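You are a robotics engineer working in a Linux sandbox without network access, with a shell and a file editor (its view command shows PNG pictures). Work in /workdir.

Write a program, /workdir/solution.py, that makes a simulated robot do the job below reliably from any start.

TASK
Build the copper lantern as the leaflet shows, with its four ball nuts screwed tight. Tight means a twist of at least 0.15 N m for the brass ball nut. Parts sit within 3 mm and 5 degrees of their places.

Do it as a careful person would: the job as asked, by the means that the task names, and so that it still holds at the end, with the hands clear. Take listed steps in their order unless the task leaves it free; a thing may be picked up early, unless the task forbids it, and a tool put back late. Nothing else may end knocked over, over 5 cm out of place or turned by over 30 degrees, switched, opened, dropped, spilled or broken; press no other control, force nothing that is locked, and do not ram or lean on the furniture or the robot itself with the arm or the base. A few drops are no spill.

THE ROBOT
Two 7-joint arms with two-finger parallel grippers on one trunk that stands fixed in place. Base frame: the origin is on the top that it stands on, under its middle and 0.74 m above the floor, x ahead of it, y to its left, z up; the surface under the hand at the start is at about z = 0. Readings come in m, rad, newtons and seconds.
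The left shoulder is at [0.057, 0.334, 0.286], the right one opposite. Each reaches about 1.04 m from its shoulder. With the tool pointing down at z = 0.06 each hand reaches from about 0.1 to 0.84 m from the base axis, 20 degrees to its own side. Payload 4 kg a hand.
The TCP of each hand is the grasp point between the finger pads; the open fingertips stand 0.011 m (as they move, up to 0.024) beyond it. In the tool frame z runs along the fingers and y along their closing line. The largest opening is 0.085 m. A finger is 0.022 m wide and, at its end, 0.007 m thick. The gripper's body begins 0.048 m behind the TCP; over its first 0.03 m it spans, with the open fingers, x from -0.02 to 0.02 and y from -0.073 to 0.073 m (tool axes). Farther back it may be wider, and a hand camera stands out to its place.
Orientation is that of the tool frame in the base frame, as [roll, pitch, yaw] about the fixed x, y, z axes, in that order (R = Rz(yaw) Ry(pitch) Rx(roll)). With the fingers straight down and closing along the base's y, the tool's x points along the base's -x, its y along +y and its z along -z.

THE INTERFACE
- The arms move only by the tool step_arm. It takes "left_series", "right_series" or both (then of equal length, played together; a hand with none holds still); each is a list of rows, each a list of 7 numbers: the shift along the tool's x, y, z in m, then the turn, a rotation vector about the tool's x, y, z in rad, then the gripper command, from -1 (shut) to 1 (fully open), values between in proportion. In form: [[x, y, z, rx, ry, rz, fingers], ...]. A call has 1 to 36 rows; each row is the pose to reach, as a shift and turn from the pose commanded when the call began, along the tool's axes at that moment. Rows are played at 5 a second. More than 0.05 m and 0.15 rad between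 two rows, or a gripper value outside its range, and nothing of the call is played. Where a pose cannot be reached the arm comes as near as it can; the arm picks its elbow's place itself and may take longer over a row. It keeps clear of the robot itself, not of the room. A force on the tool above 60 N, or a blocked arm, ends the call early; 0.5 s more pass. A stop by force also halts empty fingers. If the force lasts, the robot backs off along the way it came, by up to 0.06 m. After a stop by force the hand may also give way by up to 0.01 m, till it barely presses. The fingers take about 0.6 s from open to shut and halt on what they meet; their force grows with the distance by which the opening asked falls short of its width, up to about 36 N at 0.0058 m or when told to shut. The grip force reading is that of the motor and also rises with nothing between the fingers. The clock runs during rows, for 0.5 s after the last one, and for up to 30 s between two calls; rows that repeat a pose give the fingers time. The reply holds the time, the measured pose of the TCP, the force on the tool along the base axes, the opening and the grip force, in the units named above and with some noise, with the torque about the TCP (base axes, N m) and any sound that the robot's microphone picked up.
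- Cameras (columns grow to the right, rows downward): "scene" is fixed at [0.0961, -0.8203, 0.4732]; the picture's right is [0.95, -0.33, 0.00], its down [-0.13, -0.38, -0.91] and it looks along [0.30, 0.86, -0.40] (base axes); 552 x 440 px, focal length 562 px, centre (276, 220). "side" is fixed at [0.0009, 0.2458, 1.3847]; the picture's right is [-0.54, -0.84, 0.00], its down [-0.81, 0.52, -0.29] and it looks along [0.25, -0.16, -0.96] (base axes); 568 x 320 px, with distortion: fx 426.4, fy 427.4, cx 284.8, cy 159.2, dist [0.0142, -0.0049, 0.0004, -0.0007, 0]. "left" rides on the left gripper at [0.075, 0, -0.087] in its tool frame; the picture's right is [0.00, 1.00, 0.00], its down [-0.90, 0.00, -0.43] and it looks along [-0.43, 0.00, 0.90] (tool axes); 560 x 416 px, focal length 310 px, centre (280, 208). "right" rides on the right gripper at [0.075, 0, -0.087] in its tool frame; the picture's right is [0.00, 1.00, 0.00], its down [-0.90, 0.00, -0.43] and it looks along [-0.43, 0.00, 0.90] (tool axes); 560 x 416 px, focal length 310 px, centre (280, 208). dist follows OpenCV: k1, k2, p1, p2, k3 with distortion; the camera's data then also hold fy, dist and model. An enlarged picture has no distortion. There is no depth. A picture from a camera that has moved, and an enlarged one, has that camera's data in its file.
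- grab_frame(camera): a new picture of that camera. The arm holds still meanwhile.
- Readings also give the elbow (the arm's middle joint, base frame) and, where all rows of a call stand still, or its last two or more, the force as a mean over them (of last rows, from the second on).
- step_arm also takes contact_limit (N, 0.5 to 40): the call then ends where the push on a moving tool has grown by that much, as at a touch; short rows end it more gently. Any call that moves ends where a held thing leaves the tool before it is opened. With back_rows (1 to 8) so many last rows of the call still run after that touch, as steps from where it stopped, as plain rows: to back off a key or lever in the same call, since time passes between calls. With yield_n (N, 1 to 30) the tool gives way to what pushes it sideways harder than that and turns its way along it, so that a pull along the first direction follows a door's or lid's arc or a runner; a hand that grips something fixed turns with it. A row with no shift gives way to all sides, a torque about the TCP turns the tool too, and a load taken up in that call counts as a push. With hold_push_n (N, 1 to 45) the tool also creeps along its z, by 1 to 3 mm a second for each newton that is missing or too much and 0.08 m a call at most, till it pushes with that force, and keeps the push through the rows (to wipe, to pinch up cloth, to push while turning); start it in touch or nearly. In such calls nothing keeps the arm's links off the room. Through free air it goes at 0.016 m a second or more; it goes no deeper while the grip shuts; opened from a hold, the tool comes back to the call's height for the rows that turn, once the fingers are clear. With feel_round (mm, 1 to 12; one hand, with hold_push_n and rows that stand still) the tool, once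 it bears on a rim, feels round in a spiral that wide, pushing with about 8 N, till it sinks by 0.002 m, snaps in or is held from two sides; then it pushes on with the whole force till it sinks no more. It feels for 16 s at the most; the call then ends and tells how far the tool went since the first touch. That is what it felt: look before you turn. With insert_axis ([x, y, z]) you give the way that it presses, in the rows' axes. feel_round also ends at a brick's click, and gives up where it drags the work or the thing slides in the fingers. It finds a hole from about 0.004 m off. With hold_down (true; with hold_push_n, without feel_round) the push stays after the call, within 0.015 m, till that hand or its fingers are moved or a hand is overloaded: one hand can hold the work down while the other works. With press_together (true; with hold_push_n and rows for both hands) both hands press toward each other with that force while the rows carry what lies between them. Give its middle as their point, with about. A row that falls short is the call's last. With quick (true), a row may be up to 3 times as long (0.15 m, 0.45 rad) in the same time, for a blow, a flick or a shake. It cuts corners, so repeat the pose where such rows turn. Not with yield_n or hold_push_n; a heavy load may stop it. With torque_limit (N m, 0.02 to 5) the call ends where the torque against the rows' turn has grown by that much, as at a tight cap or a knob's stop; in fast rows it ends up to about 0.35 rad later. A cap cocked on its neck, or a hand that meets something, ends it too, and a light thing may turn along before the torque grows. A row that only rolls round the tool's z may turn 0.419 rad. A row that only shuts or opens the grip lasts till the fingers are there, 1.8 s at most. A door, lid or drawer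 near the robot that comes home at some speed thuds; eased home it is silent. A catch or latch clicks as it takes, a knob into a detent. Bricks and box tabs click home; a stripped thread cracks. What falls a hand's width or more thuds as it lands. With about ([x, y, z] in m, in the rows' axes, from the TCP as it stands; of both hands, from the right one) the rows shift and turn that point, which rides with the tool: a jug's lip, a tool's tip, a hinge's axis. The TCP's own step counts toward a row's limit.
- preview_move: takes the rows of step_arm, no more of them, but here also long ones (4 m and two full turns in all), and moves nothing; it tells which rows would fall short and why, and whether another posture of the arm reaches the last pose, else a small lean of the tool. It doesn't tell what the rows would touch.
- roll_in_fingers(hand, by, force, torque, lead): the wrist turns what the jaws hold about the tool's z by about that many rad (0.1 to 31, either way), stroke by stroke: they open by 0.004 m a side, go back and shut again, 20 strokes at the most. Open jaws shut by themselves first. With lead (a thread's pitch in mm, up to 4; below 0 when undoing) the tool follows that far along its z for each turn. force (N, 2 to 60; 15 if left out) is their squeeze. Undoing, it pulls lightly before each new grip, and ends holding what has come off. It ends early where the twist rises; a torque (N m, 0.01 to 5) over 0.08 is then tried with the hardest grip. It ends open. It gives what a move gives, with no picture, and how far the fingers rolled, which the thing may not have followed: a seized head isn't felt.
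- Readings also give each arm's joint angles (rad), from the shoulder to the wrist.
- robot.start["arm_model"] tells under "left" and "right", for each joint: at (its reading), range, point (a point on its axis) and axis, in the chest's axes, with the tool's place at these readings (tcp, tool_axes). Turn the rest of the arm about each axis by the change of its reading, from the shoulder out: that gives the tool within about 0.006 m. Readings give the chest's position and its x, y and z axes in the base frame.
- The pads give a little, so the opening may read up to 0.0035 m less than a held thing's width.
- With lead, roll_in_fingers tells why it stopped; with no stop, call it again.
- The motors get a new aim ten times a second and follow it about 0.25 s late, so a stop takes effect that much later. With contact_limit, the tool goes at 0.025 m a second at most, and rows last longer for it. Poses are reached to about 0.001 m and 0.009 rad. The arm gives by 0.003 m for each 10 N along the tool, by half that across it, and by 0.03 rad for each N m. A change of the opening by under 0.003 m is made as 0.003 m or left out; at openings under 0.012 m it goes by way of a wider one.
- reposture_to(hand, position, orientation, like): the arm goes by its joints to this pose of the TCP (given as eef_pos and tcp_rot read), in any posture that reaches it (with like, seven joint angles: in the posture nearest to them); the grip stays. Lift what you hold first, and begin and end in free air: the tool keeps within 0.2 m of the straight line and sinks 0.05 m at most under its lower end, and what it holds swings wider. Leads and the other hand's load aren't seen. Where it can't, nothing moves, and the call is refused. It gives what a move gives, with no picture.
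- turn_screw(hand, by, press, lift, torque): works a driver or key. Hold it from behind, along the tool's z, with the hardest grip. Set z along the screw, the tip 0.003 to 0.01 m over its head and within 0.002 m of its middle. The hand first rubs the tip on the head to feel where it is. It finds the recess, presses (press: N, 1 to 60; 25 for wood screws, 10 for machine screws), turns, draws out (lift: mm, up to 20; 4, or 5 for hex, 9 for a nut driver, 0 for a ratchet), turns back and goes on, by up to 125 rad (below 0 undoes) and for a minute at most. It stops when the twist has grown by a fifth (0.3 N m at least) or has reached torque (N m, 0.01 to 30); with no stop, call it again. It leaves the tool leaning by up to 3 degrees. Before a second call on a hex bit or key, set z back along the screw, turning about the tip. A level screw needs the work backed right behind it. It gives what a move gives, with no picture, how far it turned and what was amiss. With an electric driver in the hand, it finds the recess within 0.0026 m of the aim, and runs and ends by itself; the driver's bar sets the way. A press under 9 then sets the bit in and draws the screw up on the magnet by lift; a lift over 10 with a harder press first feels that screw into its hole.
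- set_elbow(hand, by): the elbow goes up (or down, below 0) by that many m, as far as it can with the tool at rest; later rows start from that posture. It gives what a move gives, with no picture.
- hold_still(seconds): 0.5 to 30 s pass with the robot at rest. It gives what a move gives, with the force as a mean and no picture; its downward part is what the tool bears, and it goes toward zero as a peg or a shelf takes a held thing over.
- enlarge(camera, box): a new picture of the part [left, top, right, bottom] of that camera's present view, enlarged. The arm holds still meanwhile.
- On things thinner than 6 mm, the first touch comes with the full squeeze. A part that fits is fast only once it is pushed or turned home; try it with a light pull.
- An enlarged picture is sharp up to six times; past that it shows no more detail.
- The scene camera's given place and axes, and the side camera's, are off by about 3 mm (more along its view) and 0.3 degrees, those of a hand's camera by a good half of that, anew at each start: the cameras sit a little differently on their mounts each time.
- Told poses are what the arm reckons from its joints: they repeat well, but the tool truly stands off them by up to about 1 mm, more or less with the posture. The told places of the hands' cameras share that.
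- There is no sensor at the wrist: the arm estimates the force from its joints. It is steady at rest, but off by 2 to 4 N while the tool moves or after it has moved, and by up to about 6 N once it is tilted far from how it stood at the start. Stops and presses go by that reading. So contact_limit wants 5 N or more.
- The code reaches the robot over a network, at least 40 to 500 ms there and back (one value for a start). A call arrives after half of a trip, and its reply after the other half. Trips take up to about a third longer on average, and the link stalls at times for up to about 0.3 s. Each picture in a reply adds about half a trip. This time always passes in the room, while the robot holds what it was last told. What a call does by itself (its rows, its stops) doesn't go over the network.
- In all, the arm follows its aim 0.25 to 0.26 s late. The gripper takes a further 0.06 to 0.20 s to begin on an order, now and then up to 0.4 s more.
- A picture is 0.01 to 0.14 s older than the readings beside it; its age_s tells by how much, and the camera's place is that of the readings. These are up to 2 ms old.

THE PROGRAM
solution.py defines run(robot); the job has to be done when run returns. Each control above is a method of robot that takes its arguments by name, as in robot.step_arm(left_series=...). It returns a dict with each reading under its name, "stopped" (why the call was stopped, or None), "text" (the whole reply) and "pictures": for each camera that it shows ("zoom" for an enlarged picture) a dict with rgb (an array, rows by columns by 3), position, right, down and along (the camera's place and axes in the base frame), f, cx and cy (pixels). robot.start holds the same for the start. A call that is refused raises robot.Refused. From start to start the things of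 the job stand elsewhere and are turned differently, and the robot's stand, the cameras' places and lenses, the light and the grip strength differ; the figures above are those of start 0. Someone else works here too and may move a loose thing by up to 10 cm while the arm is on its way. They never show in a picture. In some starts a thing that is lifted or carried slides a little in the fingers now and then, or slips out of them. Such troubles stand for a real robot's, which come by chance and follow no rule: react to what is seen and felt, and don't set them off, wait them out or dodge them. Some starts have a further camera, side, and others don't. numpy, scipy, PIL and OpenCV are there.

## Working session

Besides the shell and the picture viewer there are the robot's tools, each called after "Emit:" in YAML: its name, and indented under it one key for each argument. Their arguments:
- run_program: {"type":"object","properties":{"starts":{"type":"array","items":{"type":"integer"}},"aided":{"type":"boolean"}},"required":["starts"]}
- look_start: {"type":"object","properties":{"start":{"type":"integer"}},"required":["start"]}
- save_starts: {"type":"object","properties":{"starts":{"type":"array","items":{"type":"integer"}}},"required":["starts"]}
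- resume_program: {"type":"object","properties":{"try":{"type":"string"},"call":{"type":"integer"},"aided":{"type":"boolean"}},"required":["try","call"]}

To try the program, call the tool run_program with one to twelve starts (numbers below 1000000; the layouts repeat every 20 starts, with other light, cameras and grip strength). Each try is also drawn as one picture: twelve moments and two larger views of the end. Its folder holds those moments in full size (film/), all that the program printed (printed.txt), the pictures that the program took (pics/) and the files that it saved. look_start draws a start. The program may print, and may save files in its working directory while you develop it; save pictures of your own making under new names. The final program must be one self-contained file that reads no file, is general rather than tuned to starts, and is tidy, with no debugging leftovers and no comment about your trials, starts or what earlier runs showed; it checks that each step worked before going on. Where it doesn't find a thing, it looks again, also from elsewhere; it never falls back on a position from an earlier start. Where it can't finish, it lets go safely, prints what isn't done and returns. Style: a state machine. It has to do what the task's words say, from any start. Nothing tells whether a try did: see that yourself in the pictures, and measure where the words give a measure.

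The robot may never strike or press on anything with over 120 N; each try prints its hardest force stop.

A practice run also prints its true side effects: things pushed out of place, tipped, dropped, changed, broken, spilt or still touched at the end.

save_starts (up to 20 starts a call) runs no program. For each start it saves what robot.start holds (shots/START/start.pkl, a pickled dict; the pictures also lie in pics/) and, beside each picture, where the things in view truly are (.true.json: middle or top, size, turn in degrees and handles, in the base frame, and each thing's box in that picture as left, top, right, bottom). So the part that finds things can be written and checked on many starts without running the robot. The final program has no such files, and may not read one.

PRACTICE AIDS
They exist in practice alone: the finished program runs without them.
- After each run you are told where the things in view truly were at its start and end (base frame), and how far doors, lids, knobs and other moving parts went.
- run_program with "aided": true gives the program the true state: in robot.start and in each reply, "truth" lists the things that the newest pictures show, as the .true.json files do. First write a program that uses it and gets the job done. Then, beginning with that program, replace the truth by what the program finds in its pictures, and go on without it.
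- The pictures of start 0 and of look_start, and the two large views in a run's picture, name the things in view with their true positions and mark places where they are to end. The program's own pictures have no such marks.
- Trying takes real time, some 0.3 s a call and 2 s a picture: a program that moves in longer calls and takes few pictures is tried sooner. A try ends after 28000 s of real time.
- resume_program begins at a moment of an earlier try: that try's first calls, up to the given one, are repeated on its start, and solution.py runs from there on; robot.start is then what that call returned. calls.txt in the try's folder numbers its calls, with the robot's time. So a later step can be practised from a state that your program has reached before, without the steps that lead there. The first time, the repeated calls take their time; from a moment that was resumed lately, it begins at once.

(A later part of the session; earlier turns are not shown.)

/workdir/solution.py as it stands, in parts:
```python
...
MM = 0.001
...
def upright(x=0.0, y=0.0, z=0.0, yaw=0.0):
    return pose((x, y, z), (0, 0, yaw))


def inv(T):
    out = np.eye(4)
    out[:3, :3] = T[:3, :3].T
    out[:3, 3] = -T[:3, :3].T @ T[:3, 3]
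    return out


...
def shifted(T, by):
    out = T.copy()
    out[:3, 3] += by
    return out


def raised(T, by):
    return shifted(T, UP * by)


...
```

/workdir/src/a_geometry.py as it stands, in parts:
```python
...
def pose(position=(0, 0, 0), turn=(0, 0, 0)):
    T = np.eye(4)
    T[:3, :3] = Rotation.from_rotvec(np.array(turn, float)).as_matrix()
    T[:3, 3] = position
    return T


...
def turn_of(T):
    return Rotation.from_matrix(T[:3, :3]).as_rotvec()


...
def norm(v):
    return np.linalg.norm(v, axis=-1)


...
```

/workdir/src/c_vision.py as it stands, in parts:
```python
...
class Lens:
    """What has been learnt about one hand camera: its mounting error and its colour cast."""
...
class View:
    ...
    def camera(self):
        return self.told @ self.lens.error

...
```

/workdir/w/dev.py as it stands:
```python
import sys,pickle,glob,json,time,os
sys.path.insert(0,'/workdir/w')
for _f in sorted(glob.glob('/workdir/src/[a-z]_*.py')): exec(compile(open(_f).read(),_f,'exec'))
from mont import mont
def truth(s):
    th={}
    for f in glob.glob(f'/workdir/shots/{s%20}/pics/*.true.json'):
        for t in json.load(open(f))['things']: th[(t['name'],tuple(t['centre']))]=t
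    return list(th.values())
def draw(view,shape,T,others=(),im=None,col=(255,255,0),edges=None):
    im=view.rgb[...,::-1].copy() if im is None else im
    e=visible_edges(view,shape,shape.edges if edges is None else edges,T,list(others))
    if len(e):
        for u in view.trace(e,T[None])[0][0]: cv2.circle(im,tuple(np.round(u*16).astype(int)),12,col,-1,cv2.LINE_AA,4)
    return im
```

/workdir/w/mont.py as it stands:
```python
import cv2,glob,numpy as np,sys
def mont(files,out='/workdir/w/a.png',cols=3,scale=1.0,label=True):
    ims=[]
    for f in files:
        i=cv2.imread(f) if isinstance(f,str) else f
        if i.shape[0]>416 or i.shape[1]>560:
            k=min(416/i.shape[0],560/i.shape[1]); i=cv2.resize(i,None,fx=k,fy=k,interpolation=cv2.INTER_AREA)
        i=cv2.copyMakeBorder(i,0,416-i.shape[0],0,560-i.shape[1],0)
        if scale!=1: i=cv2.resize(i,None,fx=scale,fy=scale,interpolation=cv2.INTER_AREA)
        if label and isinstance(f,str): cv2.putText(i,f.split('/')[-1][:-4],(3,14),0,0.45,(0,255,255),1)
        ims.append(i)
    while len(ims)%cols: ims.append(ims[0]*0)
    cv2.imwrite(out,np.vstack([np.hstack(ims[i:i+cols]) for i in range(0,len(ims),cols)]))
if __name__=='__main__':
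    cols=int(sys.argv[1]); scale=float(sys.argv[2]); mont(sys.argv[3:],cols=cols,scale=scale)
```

View /workdir/w/a.png

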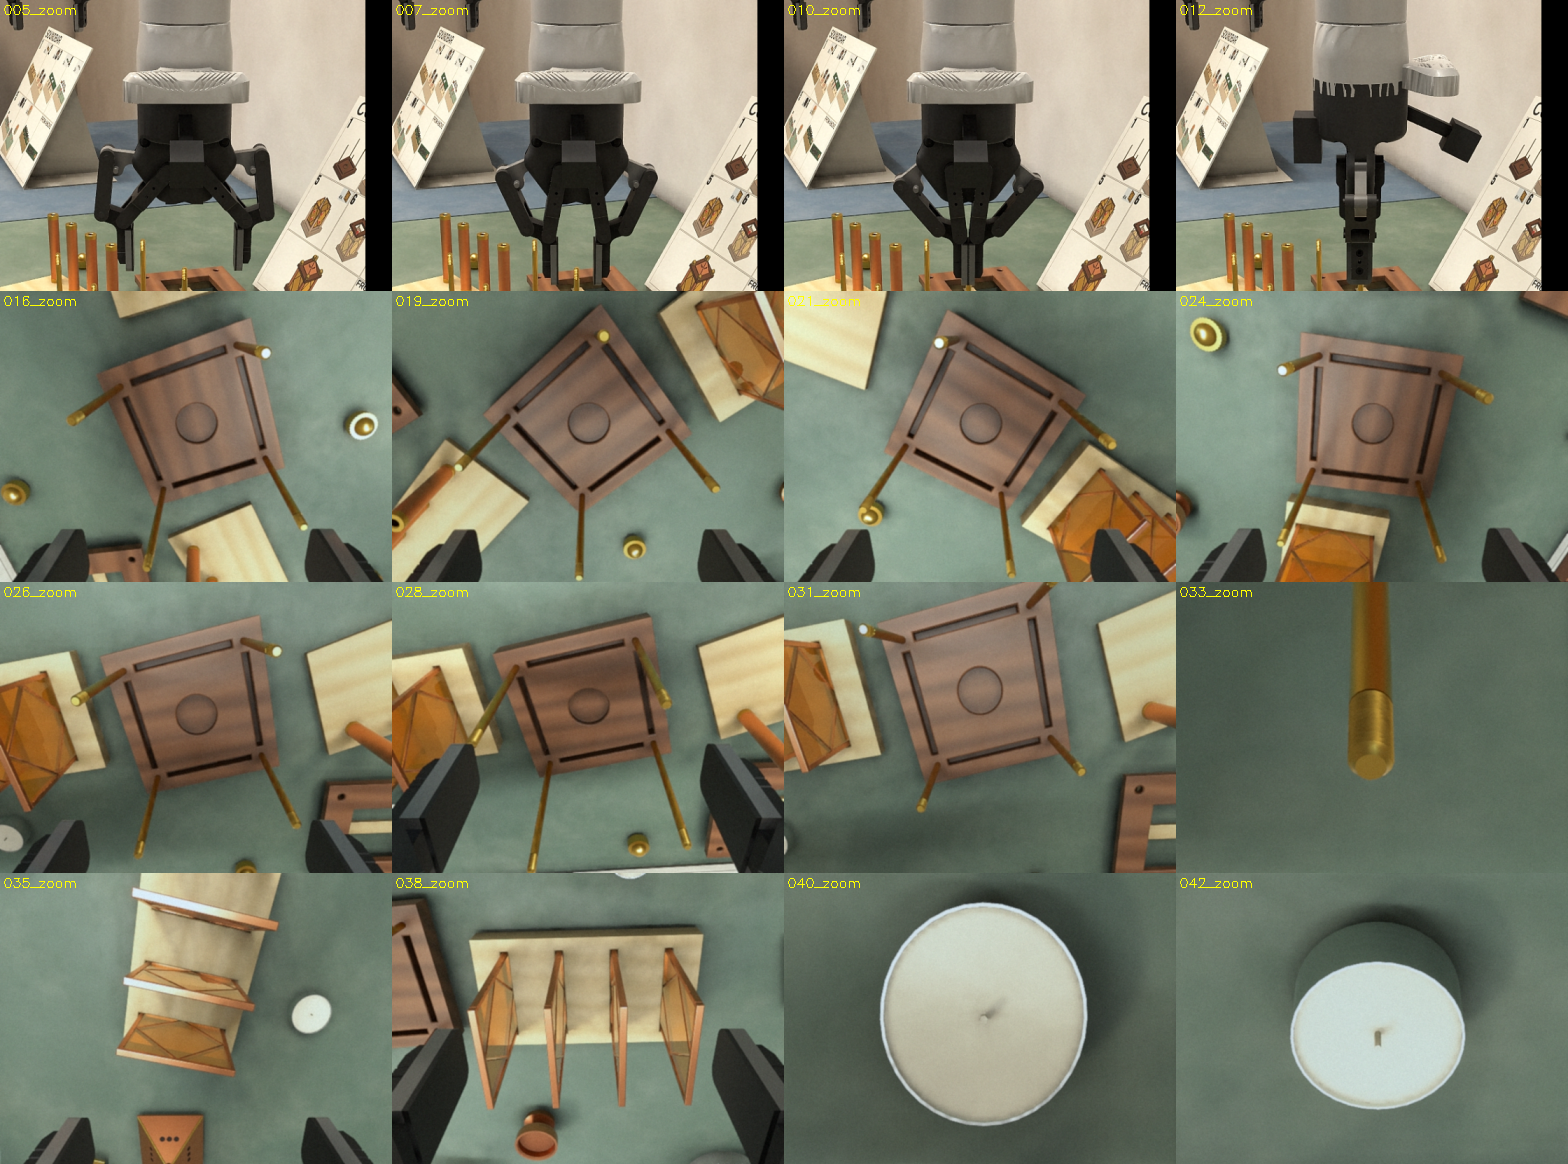

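```bash
cd /workdir && python3 w/mont.py 4 0.7 $(ls runs/005_start0/pics/*.png | tail -n +21 | head -12); cat w/m2.py | head -50
```

```text
from measure import *
eye=np.load('/workdir/w/eyeR.npy'); outs=[]; RG=(24,16,12,8,5,3,2,2)
def tea(Q,e): return [circ((0,0,Q['h']),Q['ro']),near((0,0,0),Q['ro'],e,.8)]
P=dict(x=454,y=-170,z=0,yaw=0,h=16,ro=19)
_,o=measure(['tea0','tea1'],tea,P,[k for k in P if k not in('yaw',)],eye,ranges=RG); outs+=o[1:]
def roof(Q,e):
    L=rect(0,0,39,39,Q['h'])+[circ((0,0,Q['t']),Q['rt'],20)]+tube(0,0,Q['rk'],61,68,e,5)+[near((0,0,Q['kb']),Q['rk'],e,.8,8),near((0,0,Q['kt']),Q['rk'],e,.8,8)]
    for s in(-1,1):
        for t in (-1,1): L+=[seg((39*s,39*t,Q['h']),(0,0,Q['ap']))]
    return L
P=dict(x=362,y=-366,z=0,yaw=17,h=5,t=73,rt=6,rk=9,kb=57,kt=70,ap=50)
_,o=measure(['roof0','roof1'],roof,P,[k for k in P if k not in('z',)],eye); outs+=o[1:]
def panes(Q,e):
    L=rect(Q['ox'],Q['oy'],Q['bx'],Q['by'],Q['bz'],10)
    for k in (-1.5,-.5,.5,1.5): L+=rect(0,k*48,Q['hx'],Q['hy'],116)[::2]+rect(0,k*48,Q['hx'],Q['hy'],116,3)[1::2]
    return L
P=dict(x=329,y=-143.5,z=0,yaw=5,hx=42,hy=2.5,ox=0,oy=0,bx=55,by=100,bz=18)
_,o=measure(['pane0','pane1'],panes,P,[k for k in P if k not in('',)],eye); outs+=o[1:]
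eL=np.zeros(6)
def posts(Q,e):
    L=rect(Q['ox'],Q['oy'],Q['bx'],Q['by'],10,10)
    for k in (-1.5,-.5,.5,1.5): L+=[circ((0,k*52,110),Q['ro'],20),circ((0,k*52,110),Q['ri'],20)]+tube(0,k*52,Q['r'],20,100,e)
    return L
P=dict(x=337,y=282,z=0,yaw=16,ro=7.5,ri=4.2,r=7,ox=-37,oy=0,bx=50,by=100)
_,o=measure(['post0','post1'],posts,P,[k for k in P],eL,ranges=RG[1:]); outs+=o[1:]
def frame(Q,e):
    L=rect(0,0,66,66,22)+rect(0,0,Q['w'],Q['w'],22)
    for s in (-1,1):
        for t in (-1,1): L+=[circ((Q['a']*s,Q['a']*t,22),Q['r'],16)]
    return L
P=dict(x=483,y=249,z=0,yaw=-2,w=37,r=5,a=52)
_,o=measure(['frame0','frame1'],frame,P,[k for k in P],eL); outs+=o[1:]
def nut(Q,e): return [circ((0,0,Q['h']),Q['ro']),near((0,0,0),Q['ro'],e,.8),near((0,0,Q['h']),Q['rd'],e,1.2)]
P=dict(x=369,y=425,z=0,yaw=0,h=14,ro=12.7,rd=9)
_,o=measure(['nut0','nut1'],nut,P,[k for k in P if k not in('yaw',)],eL,ranges=RG); outs+=o[1:]
mont(outs)
```

View /workdir/w/a.png

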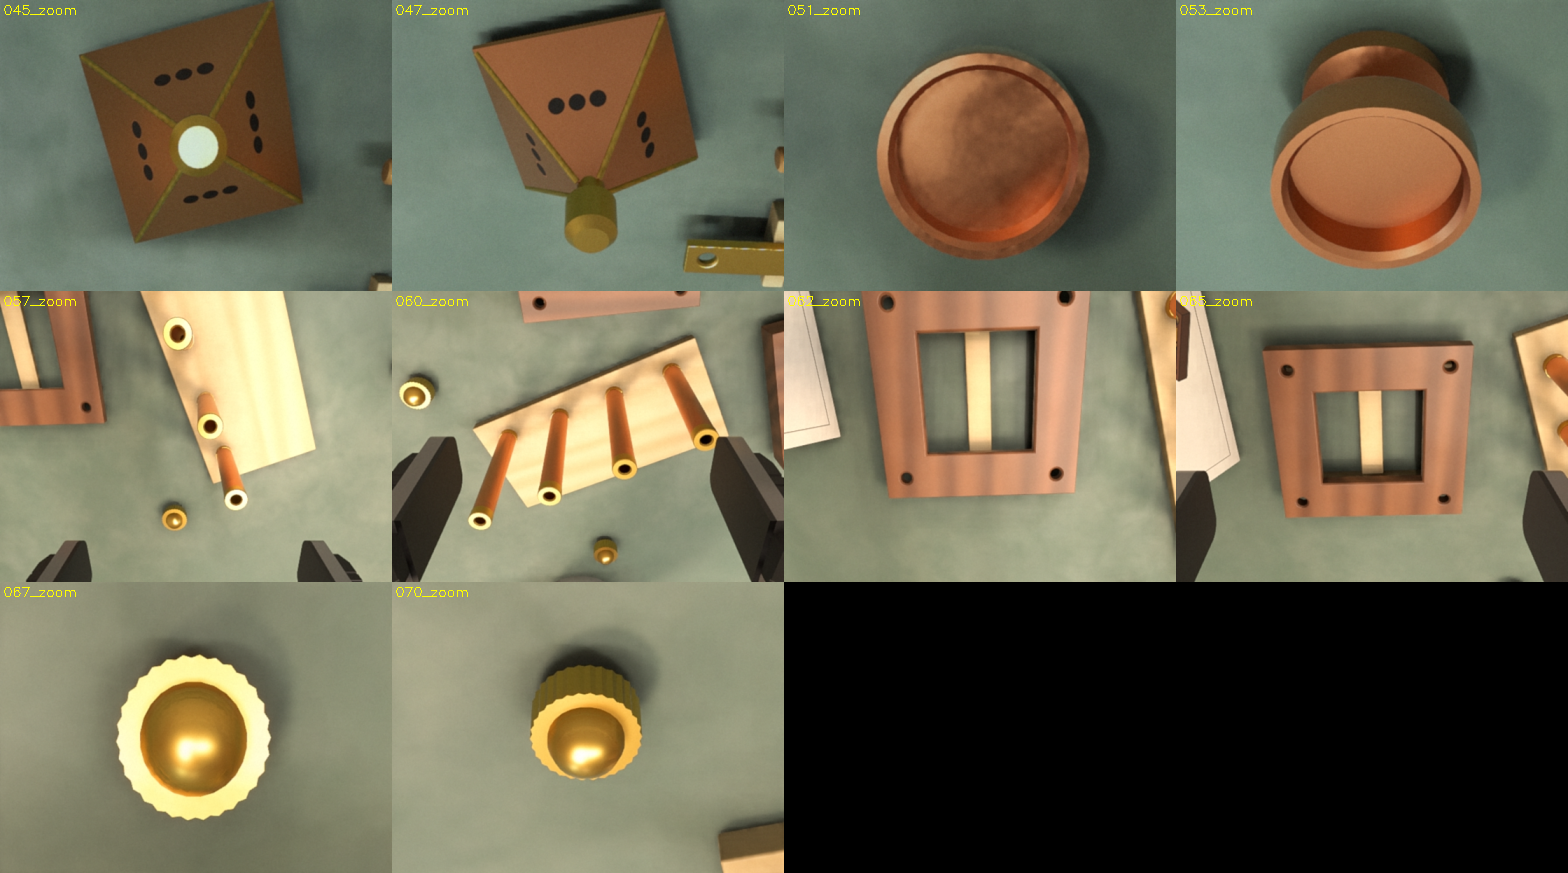

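```bash
cd /workdir/w && cat > t_const.py <<'E'
from dev import *
np.set_printoptions(precision=4,suppress=True,linewidth=200)
for s in range(20):
    d=pickle.load(open(f'/workdir/shots/{s}/start.pkl','rb')); o=[]
    for side in ('left','right'):
        p=d['pictures'][side]; at=pose(d[side+'_eef_pos'],Rotation.from_euler('xyz',d[side+'_tcp_rot']).as_rotvec())
        c=pose(p['position'],Rotation.from_matrix(np.column_stack([p[k] for k in ('right','down','along')])).as_rotvec())
        D=inv(CAMERA)@inv(at)@c
        o+=[p['rgb'].shape[:2],round(p['f'],1),p['cx'],p['cy'],'dist' in p,np.round(norm(D[:3,3])*1e3,1),np.round(norm(turn_of(D)),4)]
    print(s,*o,d['chest position'],np.round(d['left_eef_pos'],2),np.round(d['right_eef_pos'],2),list(d['pictures'])[3:])
print(d.keys()); print(d['arm_model']['left'])
E
python3 t_const.py
```

```text
0 (416, 560) 309.9 280.0 208.0 False 0.7 0.0013 (416, 560) 309.9 280.0 208.0 False 0.9 0.0007 [0.0, 0.0001, 0.2857] [0.47 0.28 0.31] [ 0.45 -0.08  0.33] ['side']
1 (416, 560) 309.9 280.0 208.0 False 0.8 0.0019 (416, 560) 309.9 280.0 208.0 False 0.5 0.0021 [0.0001, 0.0001, 0.2859] [0.45 0.08 0.35] [ 0.52 -0.49  0.27] ['side']
2 (416, 560) 309.9 280.0 208.0 False 0.9 0.0007 (416, 560) 309.9 280.0 208.0 False 0.7 0.0015 [-0.0001, -0.0, 0.2858] [0.48 0.41 0.35] [ 0.38 -0.02  0.27] ['side']
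3 (416, 560) 309.9 280.0 208.0 False 1.0 0.0019 (416, 560) 309.9 280.0 208.0 False 0.8 0.0016 [0.0, 0.0001, 0.2859] [ 0.54 -0.04  0.3 ] [ 0.43 -0.61  0.27] ['side']
4 (416, 560) 309.9 280.0 208.0 False 0.9 0.0011 (416, 560) 309.9 280.0 208.0 False 0.7 0.0015 [0.0002, 0.0, 0.2857] [0.48 0.26 0.25] [ 0.43 -0.15  0.26] ['side']
5 (416, 560) 309.9 280.0 208.0 False 1.0 0.0009 (416, 560) 309.9 280.0 208.0 False 0.4 0.0015 [-0.0, 0.0002, 0.2857] [0.44 0.12 0.29] [ 0.45 -0.3   0.26] ['side']
6 (416, 560) 309.9 280.0 208.0 False 1.0 0.0023 (416, 560) 309.9 280.0 208.0 False 0.9 0.0023 [-0.0001, -0.0002, 0.2857] [0.45 0.08 0.31] [ 0.43 -0.4   0.34] ['side']
7 (416, 560) 309.9 280.0 208.0 False 0.9 0.0025 (416, 560) 309.9 280.0 208.0 False 0.7 0.0018 [0.0, -0.0, 0.286] [0.49 0.3  0.27] [ 0.51 -0.18  0.25] ['side']
8 (416, 560) 309.9 280.0 208.0 False 0.9 0.0014 (416, 560) 309.9 280.0 208.0 False 0.9 0.0025 [0.0, -0.0, 0.2857] [0.48 0.25 0.26] [ 0.49 -0.24  0.27] ['side']
9 (416, 560) 309.9 280.0 208.0 False 1.1 0.0013 (416, 560) 309.9 280.0 208.0 False 0.8 0.0024 [0.0001, 0.0001, 0.2858] [0.44 0.13 0.31] [ 0.47 -0.27  0.25] ['side']
10 (416, 560) 309.9 280.0 208.0 False 0.9 0.0019 (416, 560) 309.9 280.0 208.0 False 1.0 0.0025 [0.0001, 0.0, 0.2857] [0.41 0.21 0.31] [ 0.37 -0.08  0.32] ['side']
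11 (416, 560) 309.9 280.0 208.0 False 0.9 0.002 (416, 560) 309.9 280.0 208.0 False 0.7 0.0015 [0.0001, -0.0, 0.2859] [0.48 0.39 0.28] [ 0.45 -0.1   0.27] ['side']
12 (416, 560) 309.9 280.0 208.0 False 0.8 0.0024 (416, 560) 309.9 280.0 208.0 False 0.7 0.0008 [0.0001, 0.0002, 0.2859] [0.46 0.05 0.25] [ 0.45 -0.47  0.34] ['side']
13 (416, 560) 309.9 280.0 208.0 False 0.6 0.0017 (416, 560) 309.9 280.0 208.0 False 0.3 0.002 [-0.0001, 0.0, 0.2859] [0.43 0.16 0.29] [ 0.43 -0.17  0.33] ['side']
14 (416, 560) 309.9 280.0 208.0 False 1.2 0.0024 (416, 560) 309.9 280.0 208.0 False 1.0 0.0029 [0.0001, -0.0, 0.2857] [ 0.38 -0.01  0.25] [ 0.43 -0.54  0.25] ['side']
15 (416, 560) 309.9 280.0 208.0 False 0.7 0.0022 (416, 560) 309.9 280.0 208.0 False 0.6 0.0009 [0.0, 0.0001, 0.2859] [0.48 0.26 0.29] [ 0.44 -0.12  0.25] ['side']
16 (416, 560) 309.9 280.0 208.0 False 1.3 0.002 (416, 560) 309.9 280.0 208.0 False 1.1 0.0028 [0.0, 0.0, 0.2858] [0.43 0.17 0.3 ] [ 0.43 -0.17  0.32] ['side']
17 (416, 560) 309.9 280.0 208.0 False 0.8 0.0018 (416, 560) 309.9 280.0 208.0 False 0.7 0.0013 [0.0, -0.0001, 0.2858] [0.44 0.13 0.29] [ 0.47 -0.27  0.35] ['side']
18 (416, 560) 309.9 280.0 208.0 False 1.0 0.0007 (416, 560) 309.9 280.0 208.0 False 0.9 0.0015 [-0.0001, 0.0, 0.2857] [0.42 0.18 0.34] [ 0.43 -0.15  0.35] ['side']
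19 (416, 560) 309.9 280.0 208.0 False 0.8 0.0007 (416, 560) 309.9 280.0 208.0 False 0.7 0.0008 [0.0, -0.0001, 0.2857] [0.47 0.27 0.29] [ 0.44 -0.13  0.25] ['side']
dict_keys(['stopped', 'text', 'clock', 'left_eef_pos', 'left_tcp_rot', 'left_ft_force', 'left_torque', 'left_grip_width', 'left_grasp_force', 'left_joint angles', 'left_elbow', 'right_eef_pos', 'right_tcp_rot', 'right_ft_force', 'right_torque', 'right_grip_width', 'right_grasp_force', 'right_joint angles', 'right_elbow', 'chest position', 'chest axes', 'pictures', 'arm_model'])
{'at': [-0.64577, 0.59603, -1.32645, 1.54933, 0.58137, 1.45194, 2.43247], 'range': [[-3.05433, 3.05433], [-2.19911, 2.19911], [-3.05433, 3.05433], [0.03491, 2.53073], [-3.05433, 3.05433], [-2.04204, 2.04204], [-3.05433, 3.05433]], 'point': [[0.06, 0.33, -0.1283], [0.0568, 0.3343, 0.0], [0.1472, 0.4105, 0.1741], [0.2384, 0.4772, 0.3517], [0.3922, 0.3381, 0.3306], [0.4719, 0.2694, 0.3181], [0.472, 0.2693, 0.1506]], 'axis': [[0.0, 0.0, -1.0], [-0.6019, 0.7986, 0.0], [0.4483, 0.3379, 0.8276], [0.4956, 0.6765, -0.5447], [0.7533, -0.647, -0.1181], [0.6516, 0.7586, 0.0007], [0.0008, 0.0003, -1.0]], 'slides': [False, False, False, False, False, False, False], 'tcp': [0.4721, 0.2694, 0.0086], 'tool_axes': [[-1.0, 0.0006, -0.0008], [0.0006, 1.0, 0.0003], [0.0008, 0.0003, -1.0]]}
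```

```bash
cd /workdir/w && cat > t_const2.py <<'E'
from dev import *
np.set_printoptions(precision=2,suppress=True,linewidth=200)
for s in (1,3):
  for side,p,at in pickle.load(open(f'/workdir/runs/006_start{s}/survey.pkl','rb')):
        c=pose(p['position'],Rotation.from_matrix(np.column_stack([p[k] for k in ('right','down','along')])).as_rotvec())
        D=inv(at)@c; print(s,side,D[:3,3]*1e3,turn_of(inv(CAMERA)@D)*1e3,p['position'],p.get('age_s'))
print(p['right'],p['position'],at[:3,3].round(6))
E
python3 t_const2.py; cat ../runs/006_start1/pics/008_left.json
```

```text
1 left [ 74.92  -0.06 -88.25] [ 3.65  5.91 -1.41] [0.25 0.39 0.47] 0.044
1 left [ 75.48   0.15 -87.75] [ 0.23  2.11 -0.29] [0.42 0.22 0.47] 0.045
1 left [ 75.6    0.22 -87.6 ] [ 0.44  1.55 -1.11] [0.25 0.05 0.47] 0.036
1 left [ 75.1    0.12 -87.3 ] [ 0.35  1.81 -1.32] [ 0.42 -0.12  0.47] 0.037
1 right [ 74.78  -0.6  -87.65] [-3.31  2.12  0.55] [ 0.42 -0.56  0.47] 0.047
1 right [ 74.2  -0.4 -87.2] [ 1.02 -2.01 -1.29] [ 0.25 -0.39  0.47] 0.051
1 right [ 74.58  -0.25 -87.45] [-0.98  0.27 -2.29] [ 0.42 -0.22  0.47] 0.022
1 right [ 74.78  -0.4  -87.15] [-1.35 -1.24 -0.59] [ 0.25 -0.05  0.47] 0.023
1 right [ 74.1    0.17 -87.6 ] [ 0.89  3.24 -0.04] [0.42 0.12 0.47] 0.034
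3 left [ 75.15  -0.76 -87.7 ] [0.55 3.27 0.25] [0.25 0.39 0.47] 0.022
3 left [ 75.53  -0.35 -87.95] [-0.82  0.57 -1.2 ] [0.42 0.22 0.47] 0.029
3 left [ 75.84  -0.25 -87.83] [-0.85  0.05 -1.16] [0.25 0.05 0.47] 0.021
3 left [ 75.42  -0.58 -87.55] [-1.09 -0.09 -1.78] [ 0.42 -0.12  0.47] 0.034
3 right [ 74.84   0.1  -86.93] [0.09 0.61 0.18] [ 0.42 -0.56  0.47] 0.034
3 right [ 74.28   0.08 -87.45] [ 2.29 -0.18 -0.21] [ 0.25 -0.39  0.47] 0.043
3 right [ 74.35   0.3  -87.7 ] [0.2  0.65 1.43] [ 0.42 -0.22  0.47] 0.028
3 right [ 74.4    0.52 -87.3 ] [ 0.67 -0.7  -0.97] [ 0.25 -0.05  0.47] 0.036
3 right [ 74.6   -0.17 -87.3 ] [-0.01  0.47 -0.45] [0.42 0.12 0.47] 0.03
[ 1. -0. -0.] [0.42 0.12 0.47] [0.42 0.04 0.38]
{"position": [0.2494, 0.3897, 0.4676], "right": [-1.0, 0.0004, 0.0031], "down": [0.0017, 0.9035, 0.4285], "along": [-0.0027, 0.4285, -0.9035], "f": 309.9, "cx": 280.0, "cy": 208.0, "age_s": 0.044}
```

```bash
cd /workdir && cat > src/d_arm.py <<'E'


# ---------------------------------------------------------------- arms

UPPER_ARM, FOREARM, HAND_LENGTH = 0.4208, 0.3143, 0.31
WIDEST = 0.085
LONGEST_CALL = 36


def tool_pose(position, heading, lean=0.0):
    """Fingers down, the camera standing out toward `heading`, the fingers leaning that way too."""
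    return upright(*position, heading) @ pose(turn=(np.pi, 0, 0)) @ pose(turn=(0, lean, 0))


def heading_of(tool):
    return np.arctan2(tool[0, 1], -tool[1, 1])


def lean_of(tool):
    return np.arctan2(-tool[2, 0], -tool[2, 2]) * -1


def straight(start, end, stride=0.04):
    """Poses along the straight way from one pose to another."""
    shift, turn = end[:3, 3] - start[:3, 3], turn_of(inv(start) @ end)
    count = int(max(norm(shift) / stride, norm(turn) / 0.12)) + 1
    return [shifted(start @ pose(turn=turn * k / count), shift * k / count) for k in range(1, count + 1)]


class Arm:
    """One arm with its gripper and camera. `at` is the measured pose and `aim` the commanded one."""

    def __init__(self, robot, side):
        self.robot, self.side, self.lens = robot, side, Lens()
        self.sign = 1 if side == "left" else -1
        self.shoulder = np.array([0.057, 0.334 * self.sign, 0.286])
        self.read(robot.start)
        self.aim, self.asked = self.at, WIDEST

    def read(self, reply):
        turn = Rotation.from_euler("xyz", reply[self.side + "_tcp_rot"]).as_rotvec()
        self.at = pose(reply[self.side + "_eef_pos"], turn)
        self.opening = reply[self.side + "_grip_width"]
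        return reply

    def rows(self, path):
        steps = [inv(self.aim) @ T for T in path]
        return [[*D[:3, 3].tolist(), *turn_of(D).tolist(), 2 * self.asked / WIDEST - 1] for D in steps]

    def play(self, path, **options):
        """Follows a list of poses; returns why the arm stopped early, or None."""
        while path:
            rows = self.rows(path[:LONGEST_CALL])
            rows = list(itertools.takewhile(lambda row: norm(row[3:6]) < 3, rows))
            reply = self.read(self.robot.step_arm(**{self.side + "_series": rows}, **options))
            self.aim, path = path[len(rows) - 1], path[len(rows):]
            if reply["stopped"]:
                self.aim = self.at
                return reply["stopped"]
        return None
E
cat > /tmp/p.py <<'E'

import os
np.set_printoptions(precision=2,suppress=True,linewidth=200)
def err(A,T): return np.r_[T[:3,3]-A.aim[:3,3],A.aim[:3,:3]@turn_of(inv(A.aim)@T)]*1e3
def cam(A):
    p=A.robot.grab_frame(camera=A.side)['pictures'][A.side]
    return pose(p['position'],Rotation.from_matrix(np.column_stack([p[k] for k in ('right','down','along')])).as_rotvec())@inv(CAMERA)
def run(robot):
    print(os.getcwd(),os.path.exists('/workdir/runs/006_start1/survey.pkl'),os.path.exists('/workdir/src'))
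    A=Arm(robot,'right')
    def show(tag,n=1,c=True):
        print(tag,err(A,A.at))
        for k in range(n):
            if c: print('   cam',err(A,cam(A)))
            A.read(robot.hold_still(seconds=.5)); print('   hld',err(A,A.at))
    show('start',1)
    A.play(straight(A.aim,tool_pose([.4,-.2,.35],np.pi/2))); show('turn',3)
    A.play(straight(A.aim,tool_pose([.45,-.27,.25],np.pi/2))); show('move',2)
    for d in ((.5,0,0),(.5,0,0),(-.5,0,0),(0,.5,0),(0,.5,0),(0,-.5,0),(0,0,-1),(0,0,-1),(0,0,1)):
        A.play([shifted(A.aim,np.array(d)*MM)]); show(str(d),1,False)
    A.play(straight(A.aim,tool_pose([.45,-.27,.25],0.3))); show('turn',2)
    A.asked=0
    A.play(straight(A.aim,tool_pose([.45,-.27,.04],0.3))); show('down',2); print(A.opening)
    start=A.aim; rows=A.rows(straight(A.aim,raised(A.aim,-.03),.001))
    r=A.read(robot.step_arm(right_series=rows,contact_limit=8)); print(r['text']); print(r['stopped']); print('rel to start',err(A,A.at))
    r=A.read(robot.hold_still(seconds=1)); print(r['right_ft_force'],err(A,A.at))
    A.aim=A.at; A.play(straight(A.aim,raised(A.aim,.03))); show('up',2)
    A.aim=A.at; rows=A.rows(straight(A.aim,raised(A.aim,-.04),.02))
    r=A.read(robot.step_arm(right_series=rows,contact_limit=8)); print(r['text']); print('rel to start',err(A,A.at))
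    A.aim=A.at; A.play(straight(A.aim,raised(A.aim,.25))); show('up',2)
    path=[tool_pose(A.aim[:3,3],-2.7+k*.3) for k in range(10,-1,-1)]+[tool_pose(A.aim[:3,3],-2.7+k*.3) for k in range(1,24)]
    print(robot.preview_move(right_series=A.rows(path)))
E
cat src/[a-d]_*.py /tmp/p.py > solution.py
```

```text
(no output)
```

Emit:
run_program:
  starts: [0]

```text
start 0: the program ran to its end; ended at 54 s after 56 calls; force stops 0; side effects: none; picture: runs/007_start0/film.png
truly, at the start (base frame, m): lantern base middle [0.329, 0.056, 0.073], turned 99.0 degrees; copper candle holder middle [0.145, -0.097, 0.018], turned -161.0 degrees; white tea light middle [0.454, -0.17, 0.01], turned -106.0 degrees; copper post middle [0.315, 0.357, 0.06], turned -74.0 degrees; amber pane middle [0.323, -0.072, 0.061], turned 5.0 degrees; copper post middle [0.329, 0.307, 0.06], turned -74.0 degrees; amber pane middle [0.327, -0.12, 0.061], turned 5.0 degrees; copper post middle [0.344, 0.257, 0.06], turned -74.0 degrees; amber pane middle [0.331, -0.167, 0.061], turned 5.0 degrees; copper post middle [0.359, 0.207, 0.06], turned -74.0 degrees; amber pane middle [0.335, -0.215, 0.061], turned 5.0 degrees; walnut top frame middle [0.483, 0.249, 0.017], turned -92.0 degrees; copper pyramid roof middle [0.362, -0.366, 0.037], turned -163.0 degrees; brass ball nut middle [0.173, 0.088, 0.012], turned 20.0 degrees; brass ball nut middle [0.369, 0.425, 0.012], turned -49.0 degrees; brass ball nut middle [0.152, 0.288, 0.012], turned -127.0 degrees
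truly, at the end (base frame, m): lantern base middle [0.329, 0.056, 0.073], turned 99.0 degrees; copper candle holder middle [0.145, -0.097, 0.018], turned -161.0 degrees; white tea light middle [0.454, -0.17, 0.01], turned -106.0 degrees; copper post middle [0.315, 0.357, 0.06], turned -74.0 degrees; amber pane middle [0.323, -0.072, 0.061], turned 5.0 degrees; copper post middle [0.329, 0.307, 0.06], turned -74.0 degrees; amber pane middle [0.327, -0.12, 0.061], turned 5.0 degrees; copper post middle [0.344, 0.257, 0.06], turned -74.0 degrees; amber pane middle [0.331, -0.167, 0.061], turned 5.0 degrees; copper post middle [0.359, 0.207, 0.06], turned -74.0 degrees; amber pane middle [0.335, -0.215, 0.061], turned 5.0 degrees; walnut top frame middle [0.483, 0.249, 0.017], turned -92.0 degrees; copper pyramid roof middle [0.362, -0.366, 0.037], turned -163.0 degrees; brass ball nut middle [0.173, 0.088, 0.012], turned 20.0 degrees; brass ball nut middle [0.369, 0.425, 0.012], turned -49.0 degrees; brass ball nut middle [0.152, 0.288, 0.012], turned -127.0 degrees
2, 0.428, 1.414, 2.594]
left_elbow: [0.2059, 0.443, 0.6641]
right_eef_pos: [0.4499, -0.2696, 0.0239]
right_tcp_rot: [3.142, -0.002, 0.3]
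right_ft_force: [1.6, -2.3, 1.0]
right_torque: [0.22, 0.39, -0.08]
right_grip_width: 0.0
right_grasp_force: 29.0
right_joint angles: [0.262, 0.663, 0.155, 2.039, -0.223, 0.452, 0.363]
right_elbow: [0.3131, -0.2679, 0.6168]
right joints allow a turn about the tool's z of: [4.363, -4.014]
chest position: [0.0, 0.0001, 0.2857]
chest axes: [[1.0, 0.0, 0.0], [0.0, 1.0, 0.0], [0.0, 0.0, 1.0]]
stopped in row 21 (right hand): the force on the tool changed by as much as was asked; the commanded pose now lies on the row's line, as far along as the tool got
stopped in row 21 (right hand): the force on the tool changed by as much as was asked; the commanded pose now lies on the row's line, as far along as the tool got
rel to start [ -0.1    0.4  -16.1    0.98  -1.79   0.  ]
[1.9, -2.1, 0.7] [  0.1    0.5  -16.1    0.98  -1.79   0.  ]
up [-0.2  -0.1   0.6  -0.07 -3.16  1.  ]
   cam [-0.34  0.34  0.97 -1.48 -1.65  0.69]
   hld [-0.1  -0.2  -0.4   0.18  0.05  0.  ]
   cam [-0.39  0.49  0.48 -1.46  0.   -0.01]
   hld [-0.1  -0.2  -0.3   0.47 -0.9   0.  ]
clock: 49.6
left_eef_pos: [0.4684, 0.2757, 0.3076]
left_tcp_rot: [-3.141, 0.0, 3.141]
left_ft_force: [0.3, -0.5, -0.2]
left_torque: [0.05, 0.06, -0.02]
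left_grip_width: 0.0851
left_grasp_force: 0.1
left_joint angles: [-0.609, 0.469, -1.133, 1.532, 0.428, 1.414, 2.594]
left_elbow: [0.2059, 0.4429, 0.6641]
right_eef_pos: [0.4498, -0.2694, 0.0239]
right_tcp_rot: [-3.141, -0.002, 0.3]
right_ft_force: [0.8, -1.1, 1.9]
right_torque: [0.08, 0.37, -0.11]
right_grip_width: 0.0
right_grasp_force: 28.9
right_joint angles: [0.26, 0.665, 0.152, 2.039, -0.218, 0.452, 0.358]
right_elbow: [0.3131, -0.269, 0.6169]
right joints allow a turn about the tool's z of: [4.363, -4.014]
chest position: [0.0, 0.0001, 0.2857]
chest axes: [[1.0, 0.0, 0.0], [0.0, 1.0, 0.0], [0.0, 0.0, 1.0]]
stopped in row 3 (right hand): the force on the tool changed by as much as was asked; the commanded pose now lies on the row's line, as far along as the tool got
rel to start [ -0.2    0.3  -29.7   -0.3    0.96  -0.  ]
up [ 0.3  -0.7   0.5   0.71 -2.92 -0.  ]
   cam [ 0.32 -0.34  0.87 -1.02 -1.38 -0.11]
   hld [ 0.4  -0.7   0.   -1.13 -0.35 -0.  ]
   cam [ 0.31 -0.29  0.48 -1.4  -0.07  0.08]
   hld [ 0.4  -0.6   0.1  -0.54 -2.26 -0.  ]
{'stopped': None, 'text': 'every row is in reach', 'every row is in reach': '', 'pictures': {}}
```

```bash
cd /workdir && head -62 runs/007_start0/printed.txt
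```

```text
/workdir/runs/007_start0 True True
start [0. 0. 0. 0. 0. 0.]
   cam [-0.68  0.42  0.42 -0.8  -0.23  0.17]
   hld [0.  0.1 0.  0.  0.  0. ]
turn [-0.6 -0.4  0.2  5.  -0.6 -3.8]
   cam [-0.92  0.19  0.85  3.31  0.82 -1.93]
   hld [-0.4   0.    0.3   5.    1.59  0.21]
   cam [-0.76  0.51  0.82  2.45  1.29  0.65]
   hld [-0.4   0.    0.4   5.    0.59  0.21]
   cam [-0.75  0.51  0.82  2.45  1.08  0.65]
   hld [-0.4   0.    0.4   5.    0.59  0.21]
move [-0.1  -0.2  -0.7   5.    3.59  0.21]
   cam [-0.26  0.08  0.16  3.22  3.19  0.18]
   hld [-0.1  -0.1  -0.1   5.    0.59  0.21]
   cam [-0.75  0.39  0.43  2.23  1.13  0.58]
   hld [-0.1  -0.1  -0.1   5.    1.59  0.21]
(0.5, 0, 0) [-0.6  -0.1  -0.1   5.    1.59  0.21]
   hld [-0.6  -0.1  -0.1   5.    0.59  0.21]
(0.5, 0, 0) [-0.2  -0.3  -0.2   5.    1.59  0.21]
   hld [-0.2  -0.3  -0.1   5.    0.59  0.21]
(-0.5, 0, 0) [ 0.3  -0.3  -0.1   5.    1.59  0.21]
   hld [ 0.3  -0.3  -0.1   5.    1.59  0.21]
(0, 0.5, 0) [-0.4   0.3  -0.3   4.    1.59  0.21]
   hld [-0.3   0.2  -0.2   5.    0.59  0.21]
(0, 0.5, 0) [-0.3  -0.3  -0.2   5.    0.59  0.21]
   hld [-0.3  -0.3  -0.2   5.    0.59  0.21]
(0, -0.5, 0) [-0.3   0.2  -0.2   5.    0.59  0.21]
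   hld [-0.3   0.2  -0.2   5.    0.59  0.21]
(0, 0, -1) [-0.4   0.5  -0.3   5.    1.59  0.21]
   hld [-0.4   0.5  -0.2   5.    0.59  0.21]
(0, 0, -1) [-0.1   0.4  -0.4   5.    1.59  0.21]
   hld [-0.1   0.4  -0.3   5.    0.59  0.21]
(0, 0, 1) [-0.2   0.3  -0.2   5.    0.59  0.21]
   hld [-0.3   0.3  -0.2   5.    1.59  0.21]
turn [-0.1   0.5  -0.7   2.55  3.92 -3.01]
   cam [-0.55  0.7  -0.15  0.1   4.85 -3.49]
   hld [ 0.    0.2  -0.5   2.55  3.93 -2.01]
   cam [-0.46  0.55  0.01  0.07  4.39 -1.51]
   hld [ 0.    0.2  -0.6   2.55  3.93 -2.01]
down [-0.1   0.7  -0.7   0.98 -1.79  0.  ]
   cam [-0.64  0.97 -0.17 -0.67 -1.2   0.07]
   hld [ 0.    0.8  -0.3   1.28 -2.75  0.  ]
   cam [-0.47  1.08  0.16 -0.43 -2.03  0.3 ]
   hld [ 0.    0.8  -0.3   1.28 -2.75  0.  ]
0.0
clock: 42.7
left_eef_pos: [0.4683, 0.2757, 0.3076]
left_tcp_rot: [-3.141, 0.0, 3.141]
left_ft_force: [0.3, -0.5, 0.0]
left_torque: [0.06, 0.05, -0.02]
left_grip_width: 0.0851
left_grasp_force: 0.0
left_joint angles: [-0.609, 0.469, -1.133, 1.532, 0.428, 1.414, 2.594]
left_elbow: [0.2059, 0.443, 0.6641]
right_eef_pos: [0.4499, -0.2696, 0.0239]
right_tcp_rot: [3.142, -0.002, 0.3]
right_ft_force: [1.6, -2.3, 1.0]
right_torque: [0.22, 0.39, -0.08]
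right_grip_width: 0.0
right_grasp_force: 29.0
right_joint angles: [0.262, 0.663, 0.155, 2.039, -0.223, 0.452, 0.363]
right_elbow: [0.3131, -0.2679, 0.6168]
```

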